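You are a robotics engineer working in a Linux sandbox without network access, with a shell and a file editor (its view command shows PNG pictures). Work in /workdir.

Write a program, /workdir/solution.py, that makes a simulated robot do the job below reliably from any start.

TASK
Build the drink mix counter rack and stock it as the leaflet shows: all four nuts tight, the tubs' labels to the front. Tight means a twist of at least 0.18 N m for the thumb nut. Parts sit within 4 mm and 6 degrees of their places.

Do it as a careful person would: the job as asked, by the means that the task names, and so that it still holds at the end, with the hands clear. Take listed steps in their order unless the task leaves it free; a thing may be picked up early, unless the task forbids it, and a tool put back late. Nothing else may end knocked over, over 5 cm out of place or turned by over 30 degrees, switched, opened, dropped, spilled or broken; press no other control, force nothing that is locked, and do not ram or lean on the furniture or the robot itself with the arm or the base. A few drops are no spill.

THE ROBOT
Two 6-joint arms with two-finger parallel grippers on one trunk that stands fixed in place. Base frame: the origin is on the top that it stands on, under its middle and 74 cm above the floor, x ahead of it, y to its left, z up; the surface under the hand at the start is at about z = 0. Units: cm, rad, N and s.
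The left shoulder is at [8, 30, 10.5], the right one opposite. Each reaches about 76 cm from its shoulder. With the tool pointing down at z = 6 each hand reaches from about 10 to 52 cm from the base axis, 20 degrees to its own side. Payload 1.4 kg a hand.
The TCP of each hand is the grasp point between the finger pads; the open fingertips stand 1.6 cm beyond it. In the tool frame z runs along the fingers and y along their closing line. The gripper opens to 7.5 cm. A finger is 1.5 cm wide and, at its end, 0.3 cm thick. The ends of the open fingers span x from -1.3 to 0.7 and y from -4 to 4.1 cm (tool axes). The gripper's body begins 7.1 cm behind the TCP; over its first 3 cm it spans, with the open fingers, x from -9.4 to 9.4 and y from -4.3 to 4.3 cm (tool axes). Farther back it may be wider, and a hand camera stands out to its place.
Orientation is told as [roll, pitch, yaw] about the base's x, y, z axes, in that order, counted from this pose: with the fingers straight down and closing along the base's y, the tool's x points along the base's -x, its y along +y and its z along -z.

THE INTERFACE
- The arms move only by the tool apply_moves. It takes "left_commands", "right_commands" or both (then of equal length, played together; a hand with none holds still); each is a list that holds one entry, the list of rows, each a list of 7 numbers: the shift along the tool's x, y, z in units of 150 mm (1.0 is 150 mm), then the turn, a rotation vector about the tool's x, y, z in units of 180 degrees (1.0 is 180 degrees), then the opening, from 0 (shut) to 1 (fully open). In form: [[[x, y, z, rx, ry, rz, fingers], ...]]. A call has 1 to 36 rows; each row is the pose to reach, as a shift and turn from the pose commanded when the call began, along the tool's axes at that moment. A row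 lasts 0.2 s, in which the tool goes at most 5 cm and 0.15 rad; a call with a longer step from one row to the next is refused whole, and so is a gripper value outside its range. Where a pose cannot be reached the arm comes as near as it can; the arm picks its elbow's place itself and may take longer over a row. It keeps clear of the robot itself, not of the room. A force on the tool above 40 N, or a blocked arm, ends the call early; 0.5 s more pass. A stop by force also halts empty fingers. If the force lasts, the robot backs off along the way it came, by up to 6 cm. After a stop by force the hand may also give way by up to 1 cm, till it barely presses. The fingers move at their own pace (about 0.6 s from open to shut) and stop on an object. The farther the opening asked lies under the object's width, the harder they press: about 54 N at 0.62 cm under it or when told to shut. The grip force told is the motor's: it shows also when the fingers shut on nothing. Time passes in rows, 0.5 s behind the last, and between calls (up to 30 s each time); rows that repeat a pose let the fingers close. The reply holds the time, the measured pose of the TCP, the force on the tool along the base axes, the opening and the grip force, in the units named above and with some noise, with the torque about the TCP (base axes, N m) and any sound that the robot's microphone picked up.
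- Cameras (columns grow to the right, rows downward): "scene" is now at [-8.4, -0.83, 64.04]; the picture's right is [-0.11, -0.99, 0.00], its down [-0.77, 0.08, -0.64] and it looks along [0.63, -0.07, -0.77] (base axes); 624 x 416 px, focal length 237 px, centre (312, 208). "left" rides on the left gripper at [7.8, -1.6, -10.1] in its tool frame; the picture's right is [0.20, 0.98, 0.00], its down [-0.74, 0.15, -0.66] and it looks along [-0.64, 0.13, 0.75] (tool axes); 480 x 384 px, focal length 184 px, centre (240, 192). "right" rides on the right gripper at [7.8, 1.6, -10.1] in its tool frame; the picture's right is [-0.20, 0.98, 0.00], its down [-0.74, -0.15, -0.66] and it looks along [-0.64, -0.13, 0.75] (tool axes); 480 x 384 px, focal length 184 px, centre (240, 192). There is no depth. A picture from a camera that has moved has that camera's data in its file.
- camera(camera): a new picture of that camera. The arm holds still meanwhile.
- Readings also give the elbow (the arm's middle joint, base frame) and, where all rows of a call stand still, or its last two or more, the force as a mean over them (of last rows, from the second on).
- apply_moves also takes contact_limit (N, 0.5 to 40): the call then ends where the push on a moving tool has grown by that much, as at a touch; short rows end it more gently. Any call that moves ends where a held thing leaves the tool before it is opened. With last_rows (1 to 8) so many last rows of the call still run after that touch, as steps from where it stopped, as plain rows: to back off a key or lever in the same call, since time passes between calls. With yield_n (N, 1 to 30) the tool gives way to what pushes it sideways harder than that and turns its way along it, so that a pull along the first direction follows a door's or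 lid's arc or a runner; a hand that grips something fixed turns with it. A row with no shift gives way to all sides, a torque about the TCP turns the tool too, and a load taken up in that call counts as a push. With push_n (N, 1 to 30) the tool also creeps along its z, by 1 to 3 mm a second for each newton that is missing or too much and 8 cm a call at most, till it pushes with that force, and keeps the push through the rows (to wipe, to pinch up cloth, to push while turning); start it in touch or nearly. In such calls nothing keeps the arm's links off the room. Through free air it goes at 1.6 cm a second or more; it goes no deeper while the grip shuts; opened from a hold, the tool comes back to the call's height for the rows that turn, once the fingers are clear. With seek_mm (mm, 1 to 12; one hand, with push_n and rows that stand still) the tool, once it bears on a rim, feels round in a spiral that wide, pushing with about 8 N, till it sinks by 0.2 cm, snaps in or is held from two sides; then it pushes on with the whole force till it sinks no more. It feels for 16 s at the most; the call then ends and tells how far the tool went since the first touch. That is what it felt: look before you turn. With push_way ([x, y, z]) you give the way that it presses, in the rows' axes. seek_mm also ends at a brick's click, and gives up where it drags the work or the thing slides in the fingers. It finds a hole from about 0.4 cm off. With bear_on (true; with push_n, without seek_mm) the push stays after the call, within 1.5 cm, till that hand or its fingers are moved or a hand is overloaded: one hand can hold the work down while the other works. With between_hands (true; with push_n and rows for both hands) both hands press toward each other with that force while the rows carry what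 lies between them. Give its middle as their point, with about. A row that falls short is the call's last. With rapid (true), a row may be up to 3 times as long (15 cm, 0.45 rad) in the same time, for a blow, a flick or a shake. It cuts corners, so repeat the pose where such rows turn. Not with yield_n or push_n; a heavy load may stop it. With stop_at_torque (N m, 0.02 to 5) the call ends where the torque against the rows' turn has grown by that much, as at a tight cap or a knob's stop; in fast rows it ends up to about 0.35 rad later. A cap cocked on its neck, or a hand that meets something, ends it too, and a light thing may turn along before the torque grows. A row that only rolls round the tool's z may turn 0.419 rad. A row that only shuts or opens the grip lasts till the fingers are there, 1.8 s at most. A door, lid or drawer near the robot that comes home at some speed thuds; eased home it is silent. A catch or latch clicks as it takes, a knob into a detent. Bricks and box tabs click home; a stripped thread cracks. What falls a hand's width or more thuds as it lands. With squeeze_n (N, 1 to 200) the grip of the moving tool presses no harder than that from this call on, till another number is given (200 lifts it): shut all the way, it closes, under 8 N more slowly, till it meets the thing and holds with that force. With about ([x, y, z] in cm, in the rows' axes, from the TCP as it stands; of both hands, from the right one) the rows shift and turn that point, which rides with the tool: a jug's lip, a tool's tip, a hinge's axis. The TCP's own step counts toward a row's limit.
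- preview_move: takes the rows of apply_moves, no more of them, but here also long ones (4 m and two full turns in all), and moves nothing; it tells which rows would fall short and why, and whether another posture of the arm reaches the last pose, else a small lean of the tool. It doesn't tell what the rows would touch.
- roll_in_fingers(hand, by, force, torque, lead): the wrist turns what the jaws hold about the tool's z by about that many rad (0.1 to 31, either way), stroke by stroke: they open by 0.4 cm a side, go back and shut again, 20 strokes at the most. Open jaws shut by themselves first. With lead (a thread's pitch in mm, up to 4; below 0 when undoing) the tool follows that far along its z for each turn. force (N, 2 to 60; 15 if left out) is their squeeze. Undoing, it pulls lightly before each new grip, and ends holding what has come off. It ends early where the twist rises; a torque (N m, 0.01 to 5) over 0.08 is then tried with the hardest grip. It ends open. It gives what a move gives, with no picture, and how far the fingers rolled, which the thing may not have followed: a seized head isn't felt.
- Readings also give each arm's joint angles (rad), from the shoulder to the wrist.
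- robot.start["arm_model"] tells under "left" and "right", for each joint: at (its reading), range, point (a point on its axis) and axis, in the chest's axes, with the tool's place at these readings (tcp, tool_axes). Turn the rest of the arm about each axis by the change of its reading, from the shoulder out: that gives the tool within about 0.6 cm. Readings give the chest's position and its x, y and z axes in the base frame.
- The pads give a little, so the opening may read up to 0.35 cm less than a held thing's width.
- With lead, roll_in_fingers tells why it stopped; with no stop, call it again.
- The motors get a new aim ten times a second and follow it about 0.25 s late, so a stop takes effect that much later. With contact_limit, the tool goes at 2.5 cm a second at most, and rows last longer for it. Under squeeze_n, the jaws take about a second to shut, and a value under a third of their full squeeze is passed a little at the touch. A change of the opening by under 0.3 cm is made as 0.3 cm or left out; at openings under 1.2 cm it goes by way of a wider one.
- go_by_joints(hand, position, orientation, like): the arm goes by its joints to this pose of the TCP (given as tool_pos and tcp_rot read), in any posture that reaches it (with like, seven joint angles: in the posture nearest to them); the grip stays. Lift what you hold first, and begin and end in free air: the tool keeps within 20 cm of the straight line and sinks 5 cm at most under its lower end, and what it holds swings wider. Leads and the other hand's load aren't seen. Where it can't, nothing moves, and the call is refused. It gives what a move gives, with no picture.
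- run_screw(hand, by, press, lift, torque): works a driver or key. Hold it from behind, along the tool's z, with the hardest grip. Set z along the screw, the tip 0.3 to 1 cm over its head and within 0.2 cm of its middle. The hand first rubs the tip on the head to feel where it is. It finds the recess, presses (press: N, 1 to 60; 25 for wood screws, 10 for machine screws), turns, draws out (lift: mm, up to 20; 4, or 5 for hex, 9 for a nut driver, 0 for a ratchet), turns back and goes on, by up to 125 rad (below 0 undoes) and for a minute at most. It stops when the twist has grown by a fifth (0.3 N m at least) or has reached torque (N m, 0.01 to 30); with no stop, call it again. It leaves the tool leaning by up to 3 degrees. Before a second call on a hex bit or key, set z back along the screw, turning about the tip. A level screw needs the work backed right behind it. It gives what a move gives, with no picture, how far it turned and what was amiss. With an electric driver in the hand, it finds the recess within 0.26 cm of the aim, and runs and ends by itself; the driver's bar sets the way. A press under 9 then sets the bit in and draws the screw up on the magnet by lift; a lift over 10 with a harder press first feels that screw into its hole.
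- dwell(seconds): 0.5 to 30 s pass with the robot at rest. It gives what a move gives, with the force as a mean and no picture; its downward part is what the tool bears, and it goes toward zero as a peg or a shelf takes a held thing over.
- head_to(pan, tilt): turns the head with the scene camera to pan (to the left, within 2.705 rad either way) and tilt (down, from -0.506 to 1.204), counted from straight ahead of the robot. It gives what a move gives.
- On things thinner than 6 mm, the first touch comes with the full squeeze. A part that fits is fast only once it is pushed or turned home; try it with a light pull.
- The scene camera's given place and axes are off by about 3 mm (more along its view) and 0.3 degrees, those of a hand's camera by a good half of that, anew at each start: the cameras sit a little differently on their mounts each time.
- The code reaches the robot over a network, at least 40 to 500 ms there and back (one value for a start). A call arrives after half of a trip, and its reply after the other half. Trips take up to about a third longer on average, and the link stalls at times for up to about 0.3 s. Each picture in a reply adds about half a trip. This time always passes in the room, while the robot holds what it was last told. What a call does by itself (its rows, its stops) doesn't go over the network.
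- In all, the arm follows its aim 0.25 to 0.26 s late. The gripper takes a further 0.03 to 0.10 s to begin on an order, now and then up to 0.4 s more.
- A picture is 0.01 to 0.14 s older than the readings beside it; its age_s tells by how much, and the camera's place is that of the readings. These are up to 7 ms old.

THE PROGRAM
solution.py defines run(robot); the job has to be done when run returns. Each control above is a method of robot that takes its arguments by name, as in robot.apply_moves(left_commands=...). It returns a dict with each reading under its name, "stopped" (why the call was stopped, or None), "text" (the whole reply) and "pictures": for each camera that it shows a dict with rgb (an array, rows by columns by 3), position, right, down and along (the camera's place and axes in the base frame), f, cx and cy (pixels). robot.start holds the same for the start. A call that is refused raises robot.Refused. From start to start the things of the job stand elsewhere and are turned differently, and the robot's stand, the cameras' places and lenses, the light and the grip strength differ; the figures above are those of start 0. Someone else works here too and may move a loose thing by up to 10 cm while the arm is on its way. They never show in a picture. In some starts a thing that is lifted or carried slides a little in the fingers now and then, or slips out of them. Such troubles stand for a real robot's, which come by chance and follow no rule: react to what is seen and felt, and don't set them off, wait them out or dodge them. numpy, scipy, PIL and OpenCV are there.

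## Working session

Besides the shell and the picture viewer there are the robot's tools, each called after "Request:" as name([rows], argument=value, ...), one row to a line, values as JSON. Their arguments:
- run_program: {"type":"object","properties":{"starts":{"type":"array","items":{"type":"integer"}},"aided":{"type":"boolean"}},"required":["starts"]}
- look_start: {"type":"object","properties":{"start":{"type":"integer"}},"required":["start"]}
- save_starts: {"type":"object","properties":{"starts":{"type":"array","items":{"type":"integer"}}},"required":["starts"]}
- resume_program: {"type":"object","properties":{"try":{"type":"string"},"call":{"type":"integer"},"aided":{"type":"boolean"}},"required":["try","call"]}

Start 0 reads:
t: 0.0
left_tool_pos: [39.84, 29.6, 11.4]
left_tcp_rot: [-0.007, 0.009, -0.002]
left_ft_force: [0.2, 0.2, -0.9]
left_torque: [-0.01, -0.04, 0.01]
left_finger_gap: 7.5
left_grip_force: 0.0
left_joint angles: [0.009, 0.442, 0.0, 1.33, 1.381, 1.564, 0.007]
left_elbow: [19.3, 29.9, 34.4]
right_tool_pos: [39.82, -29.63, 12.02]
right_tcp_rot: [0.003, 0.026, -0.005]
right_ft_force: [0.2, -0.4, 0.0]
right_torque: [-0.03, -0.02, 0.01]
right_finger_gap: 7.5
right_grip_force: 0.0
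right_joint angles: [0.007, 0.457, 0.0, 1.283, 1.426, 1.567, 0.012]
right_elbow: [19.68, -29.91, 34.21]
chest position: [-0.01, -0.01, 10.5]
chest axes: [[1.0, 0.0, 0.0], [0.0, 1.0, 0.0], [0.0, 0.0, 1.0]]
head pan, tilt: [-0.108, 0.881]
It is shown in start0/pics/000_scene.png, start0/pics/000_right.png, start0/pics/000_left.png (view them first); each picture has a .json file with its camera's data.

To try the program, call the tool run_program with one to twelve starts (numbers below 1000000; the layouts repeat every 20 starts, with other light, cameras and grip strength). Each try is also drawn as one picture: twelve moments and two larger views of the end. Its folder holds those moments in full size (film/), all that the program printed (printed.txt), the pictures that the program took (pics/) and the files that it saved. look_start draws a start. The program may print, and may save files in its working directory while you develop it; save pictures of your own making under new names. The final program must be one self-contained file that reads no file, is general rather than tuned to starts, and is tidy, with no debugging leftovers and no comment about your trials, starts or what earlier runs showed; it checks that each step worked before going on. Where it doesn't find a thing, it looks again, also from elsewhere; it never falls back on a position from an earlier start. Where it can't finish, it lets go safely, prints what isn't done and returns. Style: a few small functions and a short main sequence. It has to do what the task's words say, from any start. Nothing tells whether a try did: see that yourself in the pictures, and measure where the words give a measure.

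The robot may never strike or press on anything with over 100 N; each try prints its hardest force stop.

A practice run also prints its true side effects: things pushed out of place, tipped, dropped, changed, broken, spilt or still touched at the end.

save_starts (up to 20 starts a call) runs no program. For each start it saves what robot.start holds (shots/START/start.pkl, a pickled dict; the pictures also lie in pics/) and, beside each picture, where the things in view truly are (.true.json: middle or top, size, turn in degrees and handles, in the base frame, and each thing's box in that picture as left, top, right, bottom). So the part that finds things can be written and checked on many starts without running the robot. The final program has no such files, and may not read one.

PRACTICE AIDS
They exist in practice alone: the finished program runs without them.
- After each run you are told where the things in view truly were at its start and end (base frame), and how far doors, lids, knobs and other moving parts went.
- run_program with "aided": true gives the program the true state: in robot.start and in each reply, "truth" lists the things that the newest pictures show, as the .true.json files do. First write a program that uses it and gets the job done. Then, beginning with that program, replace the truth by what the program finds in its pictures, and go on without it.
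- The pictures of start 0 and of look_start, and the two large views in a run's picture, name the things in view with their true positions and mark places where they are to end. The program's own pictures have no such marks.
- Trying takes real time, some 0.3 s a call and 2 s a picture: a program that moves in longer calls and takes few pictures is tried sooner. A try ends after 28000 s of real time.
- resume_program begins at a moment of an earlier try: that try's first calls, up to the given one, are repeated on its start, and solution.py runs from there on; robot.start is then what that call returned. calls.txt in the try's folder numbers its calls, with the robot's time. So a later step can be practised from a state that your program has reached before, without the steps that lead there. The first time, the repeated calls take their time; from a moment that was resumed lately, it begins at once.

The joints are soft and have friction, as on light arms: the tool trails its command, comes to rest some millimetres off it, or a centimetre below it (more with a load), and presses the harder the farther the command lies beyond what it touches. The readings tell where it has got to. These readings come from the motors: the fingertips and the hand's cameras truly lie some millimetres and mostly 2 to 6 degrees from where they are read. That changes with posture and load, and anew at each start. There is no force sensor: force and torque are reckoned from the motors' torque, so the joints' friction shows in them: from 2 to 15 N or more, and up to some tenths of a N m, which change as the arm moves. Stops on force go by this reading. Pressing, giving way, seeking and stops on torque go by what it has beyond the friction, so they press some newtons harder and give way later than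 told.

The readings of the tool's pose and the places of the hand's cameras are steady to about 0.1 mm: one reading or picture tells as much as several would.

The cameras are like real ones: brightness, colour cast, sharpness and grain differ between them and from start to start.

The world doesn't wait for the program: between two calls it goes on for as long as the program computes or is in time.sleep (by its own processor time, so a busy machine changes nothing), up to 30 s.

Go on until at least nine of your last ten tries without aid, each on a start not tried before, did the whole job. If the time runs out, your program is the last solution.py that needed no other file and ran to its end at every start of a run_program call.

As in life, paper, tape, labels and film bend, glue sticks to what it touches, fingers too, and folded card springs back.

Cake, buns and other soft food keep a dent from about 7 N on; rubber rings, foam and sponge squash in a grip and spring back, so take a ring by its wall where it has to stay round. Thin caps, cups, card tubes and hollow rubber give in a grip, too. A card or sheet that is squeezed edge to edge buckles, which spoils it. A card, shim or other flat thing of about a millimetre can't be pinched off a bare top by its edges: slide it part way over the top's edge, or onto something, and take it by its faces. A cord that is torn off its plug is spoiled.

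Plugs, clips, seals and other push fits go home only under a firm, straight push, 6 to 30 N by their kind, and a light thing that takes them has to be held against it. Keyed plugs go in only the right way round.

```bash
cd /workdir; ls -laR . | head -50; cat start0/pics/*.json; nproc; free -g; python3 -V
```

```text
.:
total 16
drwxr-xr-x  4 agent agent 4096 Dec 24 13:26 .
drwxr-xr-x 22 root  root  4096 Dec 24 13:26 ..
drwxr-xr-x  2 agent agent 4096 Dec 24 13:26 pics
drwxr-xr-x  3 agent agent 4096 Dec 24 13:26 start0

./pics:
total 8
drwxr-xr-x 2 agent agent 4096 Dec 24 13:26 .
drwxr-xr-x 4 agent agent 4096 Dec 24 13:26 ..

./start0:
total 12
drwxr-xr-x 3 agent agent 4096 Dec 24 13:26 .
drwxr-xr-x 4 agent agent 4096 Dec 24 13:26 ..
drwxr-xr-x 2 agent agent 4096 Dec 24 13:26 pics

./start0/pics:
total 928
drwxr-xr-x 2 agent agent   4096 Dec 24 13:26 .
drwxr-xr-x 3 agent agent   4096 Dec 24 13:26 ..
-rw-r--r-- 1 agent agent    193 Jan  1  1970 000_left.json
-rw-r--r-- 1 agent agent 230525 Jan  1  1970 000_left.png
-rw-r--r-- 1 agent agent    196 Jan  1  1970 000_right.json
-rw-r--r-- 1 agent agent 291573 Jan  1  1970 000_right.png
-rw-r--r-- 1 agent agent    193 Jan  1  1970 000_scene.json
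-rw-r--r-- 1 agent agent 397820 Jan  1  1970 000_scene.png
{"position": [32.13, 28.07, 21.66], "right": [-0.201, 0.9795, -0.0054], "down": [0.745, 0.1564, 0.6484], "along": [0.636, 0.1264, -0.7613], "f": 184.2, "cx": 240.0, "cy": 192.0, "age_s": 0.024}{"position": [32.34, -28.04, 22.39], "right": [0.2085, 0.978, -0.0026], "down": [0.7542, -0.159, 0.6372], "along": [0.6228, -0.1348, -0.7707], "f": 184.2, "cx": 240.0, "cy": 192.0, "age_s": 0.052}{"position": [-8.4, -0.83, 64.04], "right": [-0.1078, -0.9942, 0.0], "down": [-0.7675, 0.0833, -0.6357], "along": [0.6319, -0.0686, -0.772], "f": 237.3, "cx": 312.0, "cy": 208.0, "age_s": 0.03}2
               total        used        free      shared  buff/cache   available
Mem:               3           0           3           0           0           3
Swap:              0           0           0
Python 3.13.15
```

View /workdir/start0/pics/000_scene.png

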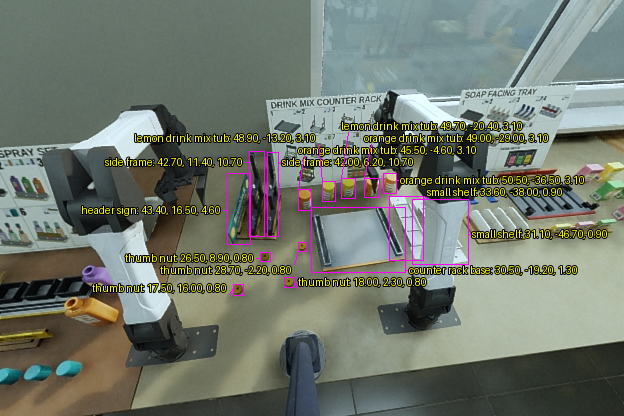

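View /workdir/start0/pics/000_right.png

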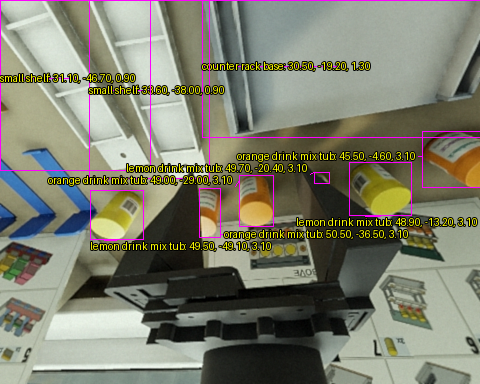

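View /workdir/start0/pics/000_left.png

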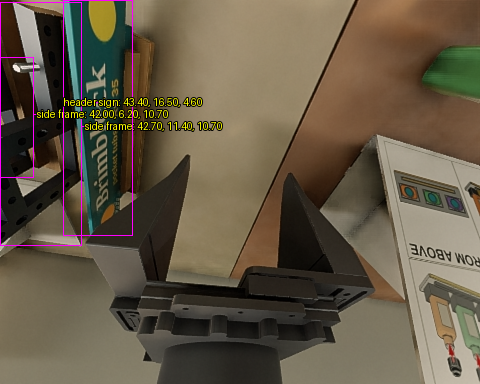

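Request:
save_starts(starts=[0,1,2,3,4,5,6,7,8,9,10,11,12,13,14,15,16,17,18,19])

```text
shots/0: start.pkl, pics/000_scene.true.json, pics/000_right.true.json, pics/000_left.true.json
shots/1: start.pkl, pics/000_scene.true.json, pics/000_right.true.json, pics/000_left.true.json
shots/2: start.pkl, pics/000_scene.true.json, pics/000_right.true.json, pics/000_left.true.json
shots/3: start.pkl, pics/000_scene.true.json, pics/000_right.true.json, pics/000_left.true.json
shots/4: start.pkl, pics/000_scene.true.json, pics/000_right.true.json, pics/000_left.true.json
shots/5: start.pkl, pics/000_scene.true.json, pics/000_right.true.json, pics/000_left.true.json
shots/6: start.pkl, pics/000_scene.true.json, pics/000_right.true.json, pics/000_left.true.json
shots/7: start.pkl, pics/000_scene.true.json, pics/000_right.true.json, pics/000_left.true.json
shots/8: start.pkl, pics/000_scene.true.json, pics/000_right.true.json, pics/000_left.true.json
shots/9: start.pkl, pics/000_scene.true.json, pics/000_right.true.json, pics/000_left.true.json
shots/10: start.pkl, pics/000_scene.true.json, pics/000_right.true.json, pics/000_left.true.json
shots/11: start.pkl, pics/000_scene.true.json, pics/000_right.true.json, pics/000_left.true.json
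shots/12: start.pkl, pics/000_scene.true.json, pics/000_right.true.json, pics/000_left.true.json
shots/13: start.pkl, pics/000_scene.true.json, pics/000_right.true.json, pics/000_left.true.json
shots/14: start.pkl, pics/000_scene.true.json, pics/000_right.true.json, pics/000_left.true.json
shots/15: start.pkl, pics/000_scene.true.json, pics/000_right.true.json, pics/000_left.true.json
shots/16: start.pkl, pics/000_scene.true.json, pics/000_right.true.json, pics/000_left.true.json
shots/17: start.pkl, pics/000_scene.true.json, pics/000_right.true.json, pics/000_left.true.json
shots/18: start.pkl, pics/000_scene.true.json, pics/000_right.true.json, pics/000_left.true.json
shots/19: start.pkl, pics/000_scene.true.json, pics/000_right.true.json, pics/000_left.true.json
```

Request:
look_start(start=1)

```text
t: 0.0
left_tool_pos: [39.81, 29.53, 11.5]
left_tcp_rot: [-0.009, 0.012, -0.002]
left_ft_force: [0.8, -0.2, 0.4]
left_torque: [-0.03, 0.0, -0.03]
left_finger_gap: 7.52
left_grip_force: 0.1
left_joint angles: [0.009, 0.442, 0.0, 1.325, 1.388, 1.562, 0.007]
left_elbow: [19.3, 29.9, 34.39]
right_tool_pos: [39.82, -29.57, 12.08]
right_tcp_rot: [0.005, 0.026, 0.0]
right_ft_force: [-0.3, 0.5, 0.6]
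right_torque: [0.01, -0.02, 0.02]
right_finger_gap: 7.52
right_grip_force: 0.0
right_joint angles: [0.009, 0.457, 0.0, 1.281, 1.428, 1.566, 0.007]
right_elbow: [19.7, -29.89, 34.2]
chest position: [-0.01, 0.0, 10.5]
chest axes: [[1.0, 0.0, 0.0], [0.0, 1.0, 0.0], [0.0, 0.0, 1.0]]
head pan, tilt: [-0.23, 1.002]
pictures: runs/002_start1/pics/000_scene.png, runs/002_start1/pics/000_right.png, runs/002_start1/pics/000_left.png
```

```bash
cd /workdir; ls shots/0 shots/0/pics; cat shots/0/pics/000_scene.true.json; echo; python3 -c "
import pickle
s=pickle.load(open('shots/0/start.pkl','rb'))
for k,v in s.items():
    if k=='pictures':
        for c,p in v.items(): print(c,{a:(b if a!='rgb' else b.shape) for a,b in p.items()})
    else: print(k,v)
"; pip list 2>/dev/null; which gcc g++ cc clang
```

```text
shots/0:
pics
start.pkl

shots/0/pics:
000_left.json
000_left.png
000_left.true.json
000_right.json
000_right.png
000_right.true.json
000_scene.json
000_scene.png
000_scene.true.json
{"time_s": 0.0, "things": [{"name": "counter rack base", "centre": [30.5, -19.2, 1.3], "size": [25.0, 19.5, 2.6], "yaw": -87.0, "tilt": 0, "foot_top_z": [0.0, 2.6], "box": [311, 207, 405, 272]}, {"name": "side frame", "centre": [42.7, 11.4, 10.7], "size": [1.2, 17.0, 19.4], "yaw": -98.0, "tilt": 0, "foot_top_z": [1.0, 20.4], "box": [249, 151, 264, 236]}, {"name": "side frame", "centre": [42.0, 6.2, 10.7], "size": [1.2, 17.0, 19.4], "yaw": -98.0, "tilt": 0, "foot_top_z": [1.0, 20.4], "box": [267, 152, 278, 236]}, {"name": "header sign", "centre": [43.4, 16.5, 4.6], "size": [25.0, 0.4, 7.2], "yaw": -8.0, "tilt": 0, "foot_top_z": [1.0, 8.2], "box": [227, 173, 250, 244]}, {"name": "small shelf", "centre": [33.6, -38.0, 0.9], "size": [25.0, 5.6, 1.8], "yaw": 0.0, "tilt": 0, "foot_top_z": [0.0, 1.8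], "box": [389, 196, 423, 260]}, {"name": "orange drink mix tub", "centre": [45.5, -4.6, 3.1], "size": [4.3, 4.3, 6.2], "yaw": -54.0, "tilt": 0, "foot_top_z": [0.0, 6.2], "box": [298, 189, 311, 210]}, {"name": "orange drink mix tub", "centre": [49.0, -29.0, 3.1], "size": [4.3, 4.3, 6.2], "yaw": -50.0, "tilt": 0, "foot_top_z": [0.0, 6.2], "box": [364, 178, 379, 197]}, {"name": "orange drink mix tub", "centre": [50.5, -36.5, 3.1], "size": [4.3, 4.3, 6.2], "yaw": -105.0, "tilt": 0, "foot_top_z": [0.0, 6.2], "box": [383, 173, 396, 193]}, {"name": "small shelf", "centre": [31.1, -46.7, 0.9], "size": [25.0, 5.6, 1.8], "yaw": 4.0, "tilt": 0, "foot_top_z": [0.0, 1.8], "box": [412, 199, 468, 264]}, {"name": "lemon drink mix tub", "centre": [48.9, -13.2, 3.1], "size": [4.3, 4.3, 6.2], "yaw": -133.0, "tilt": 0, "foot_top_z": [0.0, 6.2], "box": [322, 181, 335, 201]}, {"name": "lemon drink mix tub", "centre": [49.7, -20.4, 3.1], "size": [4.3, 4.3, 6.2], "yaw": -77.0, "tilt": 0, "foot_top_z": [0.0, 6.2], "box": [341, 178, 355, 198]}, {"name": "lemon drink mix tub", "centre": [49.5, -49.1, 3.1], "size": [4.3, 4.3, 6.2], "yaw": 76.0, "tilt": 0, "foot_top_z": [0.0, 6.2]}, {"name": "thumb nut", "centre": [17.5, 16.0, 0.8], "size": [2.6, 2.6, 1.5], "yaw": -64.0, "tilt": 0, "foot_top_z": [0.0, 1.5], "box": [233, 284, 243, 295]}, {"name": "thumb nut", "centre": [26.5, 8.9, 0.8], "size": [2.6, 2.6, 1.5], "yaw": -77.0, "tilt": 0, "foot_top_z": [0.0, 1.5], "box": [260, 252, 270, 261]}, {"name": "thumb nut", "centre": [18.0, 2.3, 0.8], "size": [2.6, 2.6, 1.5], "yaw": -60.0, "tilt": 0, "foot_top_z": [0.0, 1.5], "box": [284, 277, 294, 287]}, {"name": "thumb nut", "centre": [28.7, -2.2, 0.8], "size": [2.6, 2.6, 1.5], "yaw": -77.0, "tilt": 0, "foot_top_z": [0.0, 1.5], "box": [298, 242, 306, 251]}]}
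stopped None
text t: 0.0
left_tool_pos: [39.84, 29.6, 11.4]
left_tcp_rot: [-0.007, 0.009, -0.002]
left_ft_force: [0.2, 0.2, -0.9]
left_torque: [-0.01, -0.04, 0.01]
left_finger_gap: 7.5
left_grip_force: 0.0
left_joint angles: [0.009, 0.442, 0.0, 1.33, 1.381, 1.564, 0.007]
left_elbow: [19.3, 29.9, 34.4]
right_tool_pos: [39.82, -29.63, 12.02]
right_tcp_rot: [0.003, 0.026, -0.005]
right_ft_force: [0.2, -0.4, 0.0]
right_torque: [-0.03, -0.02, 0.01]
right_finger_gap: 7.5
right_grip_force: 0.0
right_joint angles: [0.007, 0.457, 0.0, 1.283, 1.426, 1.567, 0.012]
right_elbow: [19.68, -29.91, 34.21]
chest position: [-0.01, -0.01, 10.5]
chest axes: [[1.0, 0.0, 0.0], [0.0, 1.0, 0.0], [0.0, 0.0, 1.0]]
head pan, tilt: [-0.108, 0.881]
t 0.0
left_tool_pos [39.84, 29.6, 11.4]
left_tcp_rot [-0.007, 0.009, -0.002]
left_ft_force [0.2, 0.2, -0.9]
left_torque [-0.01, -0.04, 0.01]
left_finger_gap 7.5
left_grip_force 0.0
left_joint angles [0.009, 0.442, 0.0, 1.33, 1.381, 1.564, 0.007]
left_elbow [19.3, 29.9, 34.4]
right_tool_pos [39.82, -29.63, 12.02]
right_tcp_rot [0.003, 0.026, -0.005]
right_ft_force [0.2, -0.4, 0.0]
right_torque [-0.03, -0.02, 0.01]
right_finger_gap 7.5
right_grip_force 0.0
right_joint angles [0.007, 0.457, 0.0, 1.283, 1.426, 1.567, 0.012]
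right_elbow [19.68, -29.91, 34.21]
chest position [-0.01, -0.01, 10.5]
chest axes [[1.0, 0.0, 0.0], [0.0, 1.0, 0.0], [0.0, 0.0, 1.0]]
head pan, tilt [-0.108, 0.881]
scene {'position': array([-8.4 , -0.83, 64.04]), 'right': array([-0.1078, -0.9942,  0.    ]), 'down': array([-0.7675,  0.0833, -0.6357]), 'along': array([ 0.6319, -0.0686, -0.772 ]), 'f': 237.3, 'cx': 312.0, 'cy': 208.0, 'age_s': 0.03, 'rgb': (416, 624, 3)}
right {'position': array([ 32.34, -28.04,  22.39]), 'right': array([ 0.2085,  0.978 , -0.0026]), 'down': array([ 0.7542, -0.159 ,  0.6372]), 'along': array([ 0.6228, -0.1348, -0.7707]), 'f': 184.2, 'cx': 240.0, 'cy': 192.0, 'age_s': 0.052, 'rgb': (384, 480, 3)}
left {'position': array([32.13, 28.07, 21.66]), 'right': array([-0.201 ,  0.9795, -0.0054]), 'down': array([0.745 , 0.1564, 0.6484]), 'along': array([ 0.636 ,  0.1264, -0.7613]), 'f': 184.2, 'cx': 240.0, 'cy': 192.0, 'age_s': 0.024, 'rgb': (384, 480, 3)}
arm_model {'left': {'at': [0.00803, 0.44104, 0.0, 1.32942, 1.38056, 1.56382, 0.00681], 'range': [[-2.58309, 3.01942], [-1.53589, 2.05949], [0.0, 0.0], [0.03491, 3.05433], [-1.53589, 1.53589], [0.03491, 3.10669], [-2.05949, 2.05949]], 'point': [[6.0, 30.0, -4.09], [8.0, 29.98, 0.0], [8.0, 29.98, 0.0], [19.27, 29.89, 23.88], [44.47, 29.69, 24.9], [48.35, 29.66, 17.46], [44.37, 29.67, 13.97]], 'axis': [[0.0, 0.0, -1.0], [0.008, 1.0, 0.0], [0.0, 0.0, 0.0], [0.008, 1.0, 0.0], [0.008, 1.0, 0.0], [0.9999, -0.008, -0.0095], [0.0095, 0.0069, 0.9999]], 'slides': [False, False, False, False, False, False, False], 'tcp': [39.84, 29.58, 0.91], 'tool_axes': [[-1.0, 0.0013, 0.0095], [0.0012, 1.0, -0.0069], [-0.0095, -0.0069, -0.9999]]}, 'right': {'at': [0.00768, 0.4578, 0.0, 1.28334, 1.42576, 1.56748, 0.01257], 'range': [[-2.58309, 3.01942], [-1.53589, 2.05949], [0.0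, 0.0], [0.03491, 3.05433], [-1.53589, 1.53589], [0.03491, 3.10669], [-2.05949, 2.05949]], 'point': [[6.0, -30.0, -4.09], [8.0, -29.98, 0.0], [8.0, -29.98, 0.0], [19.67, -29.89, 23.69], [44.83, -29.7, 25.45], [48.59, -29.67, 17.95], [44.55, -29.69, 14.52]], 'axis': [[0.0, 0.0, 1.0], [-0.0076, 1.0, 0.0], [0.0, 0.0, 0.0], [-0.0076, 1.0, 0.0], [-0.0076, 1.0, 0.0], [-0.9997, -0.0076, 0.0253], [-0.0253, 0.0031, -0.9997]], 'slides': [False, False, False, False, False, False, False], 'tcp': [39.82, -29.63, 1.54], 'tool_axes': [[-0.9997, 0.0049, 0.0254], [0.005, 1.0, 0.003], [-0.0253, 0.0031, -0.9997]]}}which: no gcc in (/usr/local/sbin:/usr/local/bin:/usr/sbin:/usr/bin:/sbin:/bin)
which: no g++ in (/usr/local/sbin:/usr/local/bin:/usr/sbin:/usr/bin:/sbin:/bin)
which: no cc in (/usr/local/sbin:/usr/local/bin:/usr/sbin:/usr/bin:/sbin:/bin)
which: no clang in (/usr/local/sbin:/usr/local/bin:/usr/sbin:/usr/bin:/sbin:/bin)
```

View /workdir/runs/002_start1/pics/000_scene.png

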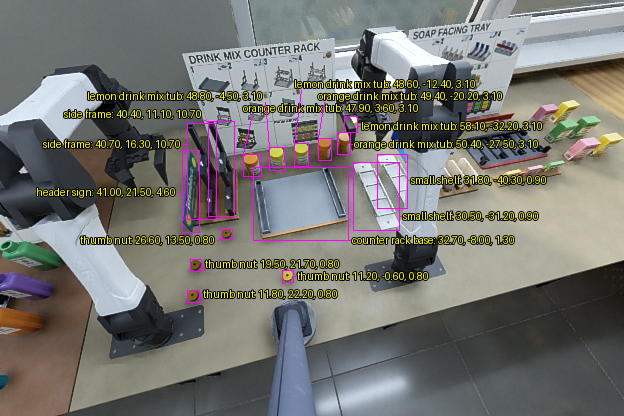

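```bash
cd /workdir; mkdir -p tools view; cat > tools/layouts.py <<'E'
import json,glob,pickle
for s in range(20):
    th={}
    for c in ['scene','left','right']:
        d=json.load(open(f'shots/{s}/pics/000_{c}.true.json'))
        for t in d['things']:
            th[(t['name'],tuple(t['centre']))]=t
    st=pickle.load(open(f'shots/{s}/start.pkl','rb'))
    print('==',s,st['head pan, tilt'],st['pictures']['scene']['position'],st['pictures']['scene']['f'],st['pictures']['left']['f'],st['pictures']['right']['f'],st['left_tool_pos'],st['right_tool_pos'])
    names=sorted(set(k[0] for k in th))
    for n in names:
        print('  ',n[:12],' '.join(f"({t['centre'][0]},{t['centre'][1]},{t['centre'][2]}|{t['yaw']:.0f})" for k,t in th.items() if k[0]==n), [t['size'] for k,t in th.items() if k[0]==n][0])
E
python3 tools/layouts.py; python3 -c "
import numpy,scipy,cv2,PIL;print(numpy.__version__,scipy.__version__,cv2.__version__,PIL.__version__)
import pkgutil;print([m.name for m in pkgutil.iter_modules() if 'site-packages' in str(m.module_finder)])"
```

```text
== 0 [-0.108, 0.881] [-8.4  -0.83 64.04] 237.3 184.2 184.2 [39.84, 29.6, 11.4] [39.82, -29.63, 12.02]
   counter rack (30.5,-19.2,1.3|-87) [25.0, 19.5, 2.6]
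   header sign (43.4,16.5,4.6|-8) [25.0, 0.4, 7.2]
   lemon drink  (48.9,-13.2,3.1|-133) (49.7,-20.4,3.1|-77) (49.5,-49.1,3.1|76) [4.3, 4.3, 6.2]
   orange drink (45.5,-4.6,3.1|-54) (49.0,-29.0,3.1|-50) (50.5,-36.5,3.1|-105) [4.3, 4.3, 6.2]
   side frame (42.7,11.4,10.7|-98) (42.0,6.2,10.7|-98) [1.2, 17.0, 19.4]
   small shelf (33.6,-38.0,0.9|0) (31.1,-46.7,0.9|4) [25.0, 5.6, 1.8]
   thumb nut (17.5,16.0,0.8|-64) (26.5,8.9,0.8|-77) (18.0,2.3,0.8|-60) (28.7,-2.2,0.8|-77) [2.6, 2.6, 1.5]
== 1 [-0.23, 1.002] [-9.23 -1.59 63.16] 253.6 184.2 184.2 [39.81, 29.53, 11.5] [39.82, -29.57, 12.08]
   counter rack (32.7,-8.0,1.3|-90) [25.0, 19.5, 2.6]
   header sign (41.0,21.5,4.6|-3) [25.0, 0.4, 7.2]
   lemon drink  (48.8,-4.5,3.1|-130) (48.6,-12.4,3.1|-82) (58.1,-32.2,3.1|16) [4.3, 4.3, 6.2]
   orange drink (47.9,3.6,3.1|-64) (49.4,-20.2,3.1|-22) (50.4,-27.5,3.1|-32) [4.3, 4.3, 6.2]
   side frame (40.7,16.3,10.7|-93) (40.4,11.1,10.7|-93) [1.2, 17.0, 19.4]
   small shelf (30.5,-31.2,0.9|180) (31.8,-40.3,0.9|1) [25.0, 5.6, 1.8]
   thumb nut (11.8,22.2,0.8|-57) (19.5,21.7,0.8|104) (26.6,13.5,0.8|-74) (11.2,-0.6,0.8|-172) [2.6, 2.6, 1.5]
== 2 [-0.504, 1.068] [-10.28  -3.15  62.72] 237.4 184.2 184.2 [39.52, 29.57, 11.51] [39.71, -29.57, 12.08]
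   counter rack (27.9,-20.9,1.3|8) [25.0, 19.5, 2.6]
   header sign (42.5,14.5,4.6|-7) [25.0, 0.4, 7.2]
   lemon drink  (49.1,-8.7,3.1|-124) (49.8,-18.7,3.1|-60) (55.0,-48.1,3.1|-29) [4.3, 4.3, 6.2]
   orange drink (40.5,-5.0,3.1|-83) (47.9,-29.0,3.1|-35) (53.7,-38.4,3.1|-97) [4.3, 4.3, 6.2]
   side frame (41.8,9.4,10.7|-97) (41.2,4.2,10.7|-97) [1.2, 17.0, 19.4]
   small shelf (33.7,-38.4,0.9|-5) (24.1,-49.2,0.9|-4) [25.0, 5.6, 1.8]
   thumb nut (22.1,19.1,0.8|-100) (18.2,4.6,0.8|-83) (18.7,-2.0,0.8|-67) (25.3,1.2,0.8|-165) [2.6, 2.6, 1.5]
== 3 [-0.456, 1.018] [-9.84 -3.02 63.06] 299.8 184.2 184.2 [39.61, 29.57, 11.56] [39.71, -29.57, 12.06]
   counter rack (28.5,-19.1,1.3|-85) [25.0, 19.5, 2.6]
   green spray  (28.9,48.2,5.9|-90) [5.0, 3.6, 11.8]
   header sign (43.8,11.8,4.6|-7) [25.0, 0.4, 7.2]
   lemon drink  (48.0,-14.0,3.1|-130) (50.7,-21.0,3.1|-84) [4.3, 4.3, 6.2]
   orange drink (48.0,-6.5,3.1|-65) (50.0,-29.1,3.1|-48) (45.3,-36.9,3.1|-96) [4.3, 4.3, 6.2]
   side frame (43.1,6.6,10.7|-97) (42.5,1.5,10.7|-97) [1.2, 17.0, 19.4]
   small shelf (25.5,-38.2,0.9|-2) (33.2,-47.2,0.9|3) [25.0, 5.6, 1.8]
   thumb nut (22.2,16.0,0.8|-91) (20.4,4.6,0.8|175) (12.9,-1.8,0.8|-93) (22.8,-2.0,0.8|-117) [2.6, 2.6, 1.5]
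== 4 [-0.321, 1.127] [-10.2   -1.94  62.34] 261.8 184.2 184.2 [39.68, 29.57, 11.55] [39.75, -29.6, 12.07]
   counter rack (23.3,-13.6,1.3|-88) [25.0, 19.5, 2.6]
   header sign (37.0,19.2,4.6|-8) [25.0, 0.4, 7.2]
   lemon drink  (40.0,-9.3,3.1|-128) (46.5,-16.7,3.1|-91) (45.9,-42.7,3.1|150) [4.3, 4.3, 6.2]
   orange drink (41.9,1.2,3.1|-76) (43.3,-24.6,3.1|-71) (43.0,-32.8,3.1|-88) [4.3, 4.3, 6.2]
   side frame (36.3,14.1,10.7|-98) (35.5,8.9,10.7|-98) [1.2, 17.0, 19.4]
   small shelf (26.0,-33.2,0.9|-2) (28.8,-41.7,0.9|-1) [25.0, 5.6, 1.8]
   thumb nut (14.2,17.5,0.8|-146) (12.9,8.7,0.8|-61) (21.1,9.8,0.8|-106) (18.7,2.6,0.8|-77) [2.6, 2.6, 1.5]
== 5 [-0.25, 0.979] [-9.12 -1.76 63.33] 290.3 184.2 184.2 [39.78, 29.55, 11.8] [39.89, -29.57, 12.02]
   counter rack (26.1,-13.4,1.3|97) [25.0, 19.5, 2.6]
   header sign (36.1,19.4,4.6|5) [25.0, 0.4, 7.2]
   lemon drink  (41.8,-9.1,3.1|-132) (45.1,-16.6,3.1|-89) (50.6,-40.8,3.1|-65) [4.3, 4.3, 6.2]
   orange drink (43.7,-1.8,3.1|-79) (42.7,-24.3,3.1|-23) (44.7,-31.4,3.1|-101) [4.3, 4.3, 6.2]
   side frame (36.5,14.3,10.7|-85) (36.9,9.1,10.7|-85) [1.2, 17.0, 19.4]
   small shelf (26.4,-32.5,0.9|1) (22.6,-41.7,0.9|6) [25.0, 5.6, 1.8]
   thumb nut (15.6,22.3,0.8|-78) (11.1,10.6,0.8|-70) (7.0,4.9,0.8|-92) (8.9,-0.6,0.8|-66) [2.6, 2.6, 1.5]
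== 6 [0.192, 0.984] [-9.07  1.34 63.28] 249.1 184.2 184.2 [30.52, 29.59, 11.95] [39.73, -29.61, 12.04]
   counter rack (33.3,3.3,1.3|-91) [25.0, 19.5, 2.6]
   header sign (40.8,35.8,4.6|-9) [25.0, 0.4, 7.2]
   lemon drink  (49.5,7.0,3.1|-137) (47.4,-0.2,3.1|-81) (55.7,-23.6,3.1|-84) [4.3, 4.3, 6.2]
   orange drink (48.8,15.3,3.1|-55) (48.7,-9.1,3.1|-21) (42.6,-20.1,3.1|-88) [4.3, 4.3, 6.2]
   side frame (40.0,30.6,10.7|-99) (39.2,25.5,10.7|-99) [1.2, 17.0, 19.4]
   small shelf (23.7,-14.7,0.9|-4) (34.2,-29.1,0.9|6) [25.0, 5.6, 1.8]
   thumb nut (24.0,39.2,0.8|31) (12.8,21.9,0.8|-78) (19.9,12.9,0.8|-62) (13.3,6.5,0.8|49) [2.6, 2.6, 1.5]
== 7 [-0.258, 0.995] [-9.24 -1.78 63.21] 321.8 184.2 184.2 [39.64, 29.54, 11.54] [39.68, -29.58, 12.12]
   counter rack (28.5,-14.0,1.3|-86) [25.0, 19.5, 2.6]
   header sign (42.6,15.4,4.6|-1) [25.0, 0.4, 7.2]
   lemon drink  (44.6,-8.8,3.1|42) (45.6,-16.7,3.1|-60) (56.6,-42.1,3.1|64) [4.3, 4.3, 6.2]
   orange drink (49.7,-1.5,3.1|-66) (45.2,-24.1,3.1|2) (48.2,-32.5,3.1|-12) [4.3, 4.3, 6.2]
   side frame (42.6,10.2,10.7|-91) (42.5,5.0,10.7|-91) [1.2, 17.0, 19.4]
   small shelf (28.5,-32.5,0.9|2) (32.5,-43.1,0.9|-7) [25.0, 5.6, 1.8]
   thumb nut (34.5,26.6,0.8|50) (24.1,14.9,0.8|-101) (18.4,3.5,0.8|-72) (27.9,2.3,0.8|-78) [2.6, 2.6, 1.5]
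== 8 [-0.358, 1.068] [-9.89 -2.28 62.71] 319.4 184.2 184.2 [39.77, 29.55, 11.03] [39.85, -29.6, 12.05]
   counter rack (26.7,-13.6,1.3|-84) [25.0, 19.5, 2.6]
   header sign (36.9,19.3,4.6|1) [25.0, 0.4, 7.2]
   lemon drink  (44.9,-8.2,3.1|-124) (42.2,-15.4,3.1|-102) (41.7,-42.7,3.1|-52) [4.3, 4.3, 6.2]
   orange drink (45.4,1.3,3.1|-127) (45.5,-23.8,3.1|-47) (45.5,-31.5,3.1|-105) [4.3, 4.3, 6.2]
   side frame (36.9,14.1,10.7|-89) (37.0,8.9,10.7|-89) [1.2, 17.0, 19.4]
   small shelf (26.8,-32.9,0.9|4) (23.6,-42.9,0.9|5) [25.0, 5.6, 1.8]
   thumb nut (13.5,20.2,0.8|-107) (12.9,5.9,0.8|-107) (7.5,1.8,0.8|-73) (8.2,-7.8,0.8|-3) [2.6, 2.6, 1.5]
== 9 [-0.319, 0.932] [-9.   -2.32 63.67] 308.2 184.2 184.2 [39.73, 29.58, 10.72] [39.92, -29.65, 12.74]
   counter rack (28.6,-8.6,1.3|-88) [25.0, 19.5, 2.6]
   header sign (42.0,21.5,4.6|-2) [25.0, 0.4, 7.2]
   lemon drink  (48.7,-3.5,3.1|23) (49.1,-10.6,3.1|-73) (48.4,-37.8,3.1|-73) [4.3, 4.3, 6.2]
   orange drink (43.5,4.3,3.1|-48) (44.4,-18.6,3.1|-43) (50.1,-26.3,3.1|-102) [4.3, 4.3, 6.2]
   side frame (41.8,16.3,10.7|-92) (41.6,11.1,10.7|-92) [1.2, 17.0, 19.4]
   small shelf (31.3,-27.0,0.9|0) (29.1,-37.0,0.9|-2) [25.0, 5.6, 1.8]
   thumb nut (19.4,18.0,0.8|-83) (14.6,10.7,0.8|-64) (28.0,12.7,0.8|-79) (19.9,10.8,0.8|-68) [2.6, 2.6, 1.5]
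== 10 [0.283, 1.005] [-9.34  1.93 63.14] 261.2 184.2 184.2 [15.97, 53.71, 13.11] [39.84, -29.67, 12.02]
   counter rack (25.3,13.8,1.3|9) [25.0, 19.5, 2.6]
   header sign (41.6,47.0,4.6|-8) [25.0, 0.4, 7.2]
   lemon drink  (50.3,17.9,3.1|-144) (50.4,5.3,3.1|-53) (57.1,-13.5,3.1|-29) [4.3, 4.3, 6.2]
   orange drink (47.5,26.6,3.1|-77) (42.1,-4.4,3.1|-5) (50.4,-5.2,3.1|-110) [4.3, 4.3, 6.2]
   side frame (40.9,41.8,10.7|-98) (40.2,36.6,10.7|-98) [1.2, 17.0, 19.4]
   small shelf (19.7,-6.0,0.9|5) (32.1,-15.8,0.9|-1) [25.0, 5.6, 1.8]
   thumb nut (16.8,42.1,0.8|-58) (21.9,38.0,0.8|-121) (27.1,36.9,0.8|77) (26.3,30.1,0.8|-107) [2.6, 2.6, 1.5]
== 11 [-0.429, 0.923] [-9.25 -3.08 63.72] 245.8 184.2 184.2 [39.66, 29.55, 11.74] [39.53, -29.65, 12.34]
   counter rack (32.3,-12.7,1.3|-88) [25.0, 19.5, 2.6]
   header sign (42.9,20.3,4.6|-16) [25.0, 0.4, 7.2]
   lemon drink  (50.0,-9.3,3.1|-129) (49.2,-17.0,3.1|-81) (51.9,-44.6,3.1|113) [4.3, 4.3, 6.2]
   orange drink (48.9,-1.1,3.1|-72) (47.0,-24.2,3.1|-36) (50.0,-35.0,3.1|-119) [4.3, 4.3, 6.2]
   side frame (41.4,15.3,10.7|-106) (40.0,10.3,10.7|-106) [1.2, 17.0, 19.4]
   small shelf (26.0,-31.3,0.9|-4) (30.6,-42.6,0.9|6) [25.0, 5.6, 1.8]
   thumb nut (21.8,20.4,0.8|-90) (20.1,4.8,0.8|-112) (14.0,4.0,0.8|-76) (18.0,-8.2,0.8|-100) [2.6, 2.6, 1.5]
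== 12 [-0.363, 1.025] [-9.63 -2.41 63.01] 253.2 184.2 184.2 [39.75, 29.62, 11.86] [39.73, -29.62, 12.04]
   counter rack (25.2,-8.6,1.3|-156) [25.0, 19.5, 2.6]
   header sign (42.9,26.2,4.6|1) [25.0, 0.4, 7.2]
   lemon drink  (49.2,-2.4,3.1|81) (47.0,-11.1,3.1|-100) (53.0,-34.0,3.1|-54) [4.3, 4.3, 6.2]
   orange drink (47.8,5.6,3.1|-67) (47.1,-18.8,3.1|-51) (50.0,-26.4,3.1|-106) [4.3, 4.3, 6.2]
   side frame (43.0,21.0,10.7|-89) (43.2,15.8,10.7|-89) [1.2, 17.0, 19.4]
   small shelf (32.2,-28.1,0.9|-3) (26.7,-38.9,0.9|8) [25.0, 5.6, 1.8]
   thumb nut (17.2,19.9,0.8|-120) (23.6,20.0,0.8|-75) (34.7,9.1,0.8|-92) (17.9,9.1,0.8|-64) [2.6, 2.6, 1.5]
== 13 [0.202, 0.916] [-8.69  1.5  63.78] 255.3 184.2 184.2 [30.51, 29.61, 12.83] [39.92, -29.6, 12.72]
   counter rack (23.9,3.2,1.3|7) [25.0, 19.5, 2.6]
   header sign (42.6,35.9,4.6|-8) [25.0, 0.4, 7.2]
   lemon drink  (49.2,6.3,3.1|-134) (48.4,-4.5,3.1|-69) (49.7,-23.9,3.1|-26) [4.3, 4.3, 6.2]
   orange drink (45.9,14.4,3.1|-80) (41.4,-15.1,3.1|-95) (50.6,-13.6,3.1|-94) [4.3, 4.3, 6.2]
   side frame (41.9,30.8,10.7|-98) (41.1,25.6,10.7|-98) [1.2, 17.0, 19.4]
   small shelf (18.6,-14.7,0.9|-10) (27.2,-27.7,0.9|-12) [25.0, 5.6, 1.8]
   thumb nut (20.3,35.6,0.8|-101) (16.8,19.7,0.8|-111) (30.3,18.9,0.8|-77) (24.1,19.5,0.8|-77) [2.6, 2.6, 1.5]
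== 14 [-0.291, 1.014] [-9.41 -1.98 63.09] 255.6 184.2 184.2 [39.58, 29.58, 11.49] [39.71, -29.59, 12.08]
   counter rack (29.1,-18.4,1.3|-97) [25.0, 19.5, 2.6]
   green spray  (28.9,48.2,5.9|-90) [5.0, 3.6, 11.8]
   header sign (42.8,14.2,4.6|-9) [25.0, 0.4, 7.2]
   lemon drink  (48.8,-14.3,3.1|-116) (49.1,-22.3,3.1|-90) [4.3, 4.3, 6.2]
   orange drink (50.8,-5.8,3.1|-13) (46.5,-29.0,3.1|-13) (50.4,-36.3,3.1|-110) [4.3, 4.3, 6.2]
   side frame (42.0,9.1,10.7|-99) (41.1,4.0,10.7|-99) [1.2, 17.0, 19.4]
   small shelf (31.2,-37.2,0.9|2) (27.8,-47.5,0.9|2) [25.0, 5.6, 1.8]
   thumb nut (23.1,17.3,0.8|-21) (17.8,11.5,0.8|-56) (15.3,0.5,0.8|-62) (25.7,1.5,0.8|-105) [2.6, 2.6, 1.5]
== 15 [-0.276, 0.988] [-9.22 -1.92 63.27] 249.1 184.2 184.2 [39.59, 29.64, 11.59] [39.69, -29.63, 12.07]
   counter rack (25.2,-13.6,1.3|-97) [25.0, 19.5, 2.6]
   header sign (38.7,21.4,4.6|-29) [25.0, 0.4, 7.2]
   lemon drink  (45.3,-8.3,3.1|-126) (44.0,-16.1,3.1|-79) (44.9,-43.6,3.1|-38) [4.3, 4.3, 6.2]
   orange drink (40.8,1.5,3.1|-97) (42.9,-23.7,3.1|-39) (44.7,-32.0,3.1|-90) [4.3, 4.3, 6.2]
   side frame (36.1,16.8,10.7|-119) (33.6,12.3,10.7|-119) [1.2, 17.0, 19.4]
   small shelf (28.1,-32.2,0.9|-2) (25.8,-41.6,0.9|5) [25.0, 5.6, 1.8]
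   thumb nut (12.0,11.7,0.8|-82) (8.1,6.2,0.8|-57) (15.8,3.9,0.8|-108) (20.6,6.9,0.8|-91) [2.6, 2.6, 1.5]
== 16 [-0.26, 0.878] [-8.59 -1.98 64.07] 239.5 184.2 184.2 [39.4, 29.62, 11.67] [39.66, -29.6, 12.21]
   counter rack (31.7,-9.0,1.3|-91) [25.0, 19.5, 2.6]
   header sign (42.9,23.0,4.6|4) [25.0, 0.4, 7.2]
   lemon drink  (50.2,-4.4,3.1|-137) (46.2,-12.2,3.1|-80) (53.5,-38.1,3.1|30) [4.3, 4.3, 6.2]
   orange drink (49.7,3.5,3.1|-69) (48.1,-19.3,3.1|-31) (48.4,-28.0,3.1|-110) [4.3, 4.3, 6.2]
   side frame (43.3,17.8,10.7|-86) (43.7,12.6,10.7|-86) [1.2, 17.0, 19.4]
   small shelf (31.5,-27.9,0.9|1) (30.2,-36.1,0.9|3) [25.0, 5.6, 1.8]
   thumb nut (18.3,22.5,0.8|-81) (14.1,11.5,0.8|-80) (28.3,18.6,0.8|-78) (24.9,10.4,0.8|-111) [2.6, 2.6, 1.5]
== 17 [-0.522, 0.944] [-9.67 -3.64 63.59] 263.4 184.2 184.2 [39.52, 29.62, 11.52] [39.74, -29.55, 12.05]
   counter rack (29.8,-18.6,1.3|-86) [25.0, 19.5, 2.6]
   header sign (42.3,12.8,4.6|-11) [25.0, 0.4, 7.2]
   lemon drink  (48.0,-14.0,3.1|-130) (46.2,-21.5,3.1|-65) (52.7,-49.7,3.1|10) [4.3, 4.3, 6.2]
   orange drink (46.4,-6.4,3.1|-62) (49.4,-29.2,3.1|-41) (44.0,-39.6,3.1|-90) [4.3, 4.3, 6.2]
   side frame (41.3,7.7,10.7|-101) (40.3,2.6,10.7|-101) [1.2, 17.0, 19.4]
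   small shelf (26.6,-39.3,0.9|1) (32.7,-49.7,0.9|-3) [25.0, 5.6, 1.8]
   thumb nut (15.4,14.5,0.8|-80) (23.1,9.0,0.8|-121) (16.2,-9.3,0.8|-96) (22.8,0.3,0.8|-17) [2.6, 2.6, 1.5]
== 18 [-0.199, 1.0] [-9.17 -1.38 63.17] 276.2 184.2 184.2 [39.63, 29.6, 11.57] [39.74, -29.56, 12.03]
   counter rack (28.2,-8.1,1.3|-84) [25.0, 19.5, 2.6]
   header sign (43.0,25.2,4.6|-13) [25.0, 0.4, 7.2]
   lemon drink  (49.1,-4.0,3.1|-102) (51.7,-12.2,3.1|-87) (62.0,-35.9,3.1|39) [4.3, 4.3, 6.2]
   orange drink (43.3,6.4,3.1|-85) (47.9,-19.0,3.1|-35) (51.4,-30.7,3.1|-88) [4.3, 4.3, 6.2]
   side frame (41.9,20.1,10.7|-103) (40.7,15.0,10.7|-103) [1.2, 17.0, 19.4]
   small shelf (29.2,-27.9,0.9|2) (33.5,-37.8,0.9|4) [25.0, 5.6, 1.8]
   thumb nut (25.2,27.3,0.8|-118) (20.9,20.8,0.8|-52) (20.5,10.1,0.8|-66) (13.7,-4.1,0.8|-125) [2.6, 2.6, 1.5]
== 19 [-0.236, 1.0] [-9.23 -1.62 63.18] 295.7 184.2 184.2 [39.81, 29.58, 11.65] [39.78, -29.58, 12.06]
   counter rack (24.0,-7.0,1.3|-168) [25.0, 19.5, 2.6]
   header sign (43.4,24.9,4.6|-30) [25.0, 0.4, 7.2]
   lemon drink  (49.1,-4.2,3.1|176) (46.1,-11.1,3.1|-74) (58.0,-40.9,3.1|55) [4.3, 4.3, 6.2]
   orange drink (48.8,3.7,3.1|-76) (44.7,-19.1,3.1|-21) (49.0,-30.8,3.1|-115) [4.3, 4.3, 6.2]
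   side frame (40.8,20.4,10.7|-120) (38.2,15.9,10.7|-120) [1.2, 17.0, 19.4]
   small shelf (30.8,-28.8,0.9|11) (29.6,-39.7,0.9|-176) [25.0, 5.6, 1.8]
   thumb nut (14.7,14.4,0.8|171) (22.2,21.9,0.8|-85) (22.1,16.2,0.8|-118) (17.3,9.5,0.8|-79) [2.6, 2.6, 1.5]
2.3.5 1.16.1 4.12.0 12.3.0
['OpenGL', 'PIL', 'absl', 'etils', 'fsspec', 'glfw', 'importlib_resources', 'mujoco', 'numpy', 'scipy', 'typing_extensions', 'zipp']
```

```bash
cd /workdir; cat > tools/mont.py <<'E'
import sys,cv2,numpy as np
# usage: mont.py out cols scale files...
out,cols,sc=sys.argv[1],int(sys.argv[2]),float(sys.argv[3])
ims=[]
for f in sys.argv[4:]:
    crop=None
    if ':' in f: f,c=f.split(':');crop=[int(v) for v in c.split(',')]
    im=cv2.imread(f)
    if crop: im=im[crop[1]:crop[3],crop[0]:crop[2]]
    im=cv2.resize(im,None,fx=sc,fy=sc,interpolation=cv2.INTER_CUBIC if sc>1 else cv2.INTER_AREA)
    cv2.putText(im,'/'.join(f.split('/')[-3::2])[-32:],(3,12),0,0.4,(0,255,255),1)
    ims.append(im)
h=max(i.shape[0] for i in ims);w=max(i.shape[1] for i in ims)
rows=(len(ims)+cols-1)//cols
M=np.zeros((rows*h,cols*w,3),np.uint8)
for k,i in enumerate(ims): M[k//cols*h:k//cols*h+i.shape[0],k%cols*w:k%cols*w+i.shape[1]]=i
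cv2.imwrite(out,M)
E
python3 tools/mont.py view/a.png 3 1 shots/{2,3,4,5,6,7,8,9,10}/pics/000_scene.png
```

```text
(no output)
```

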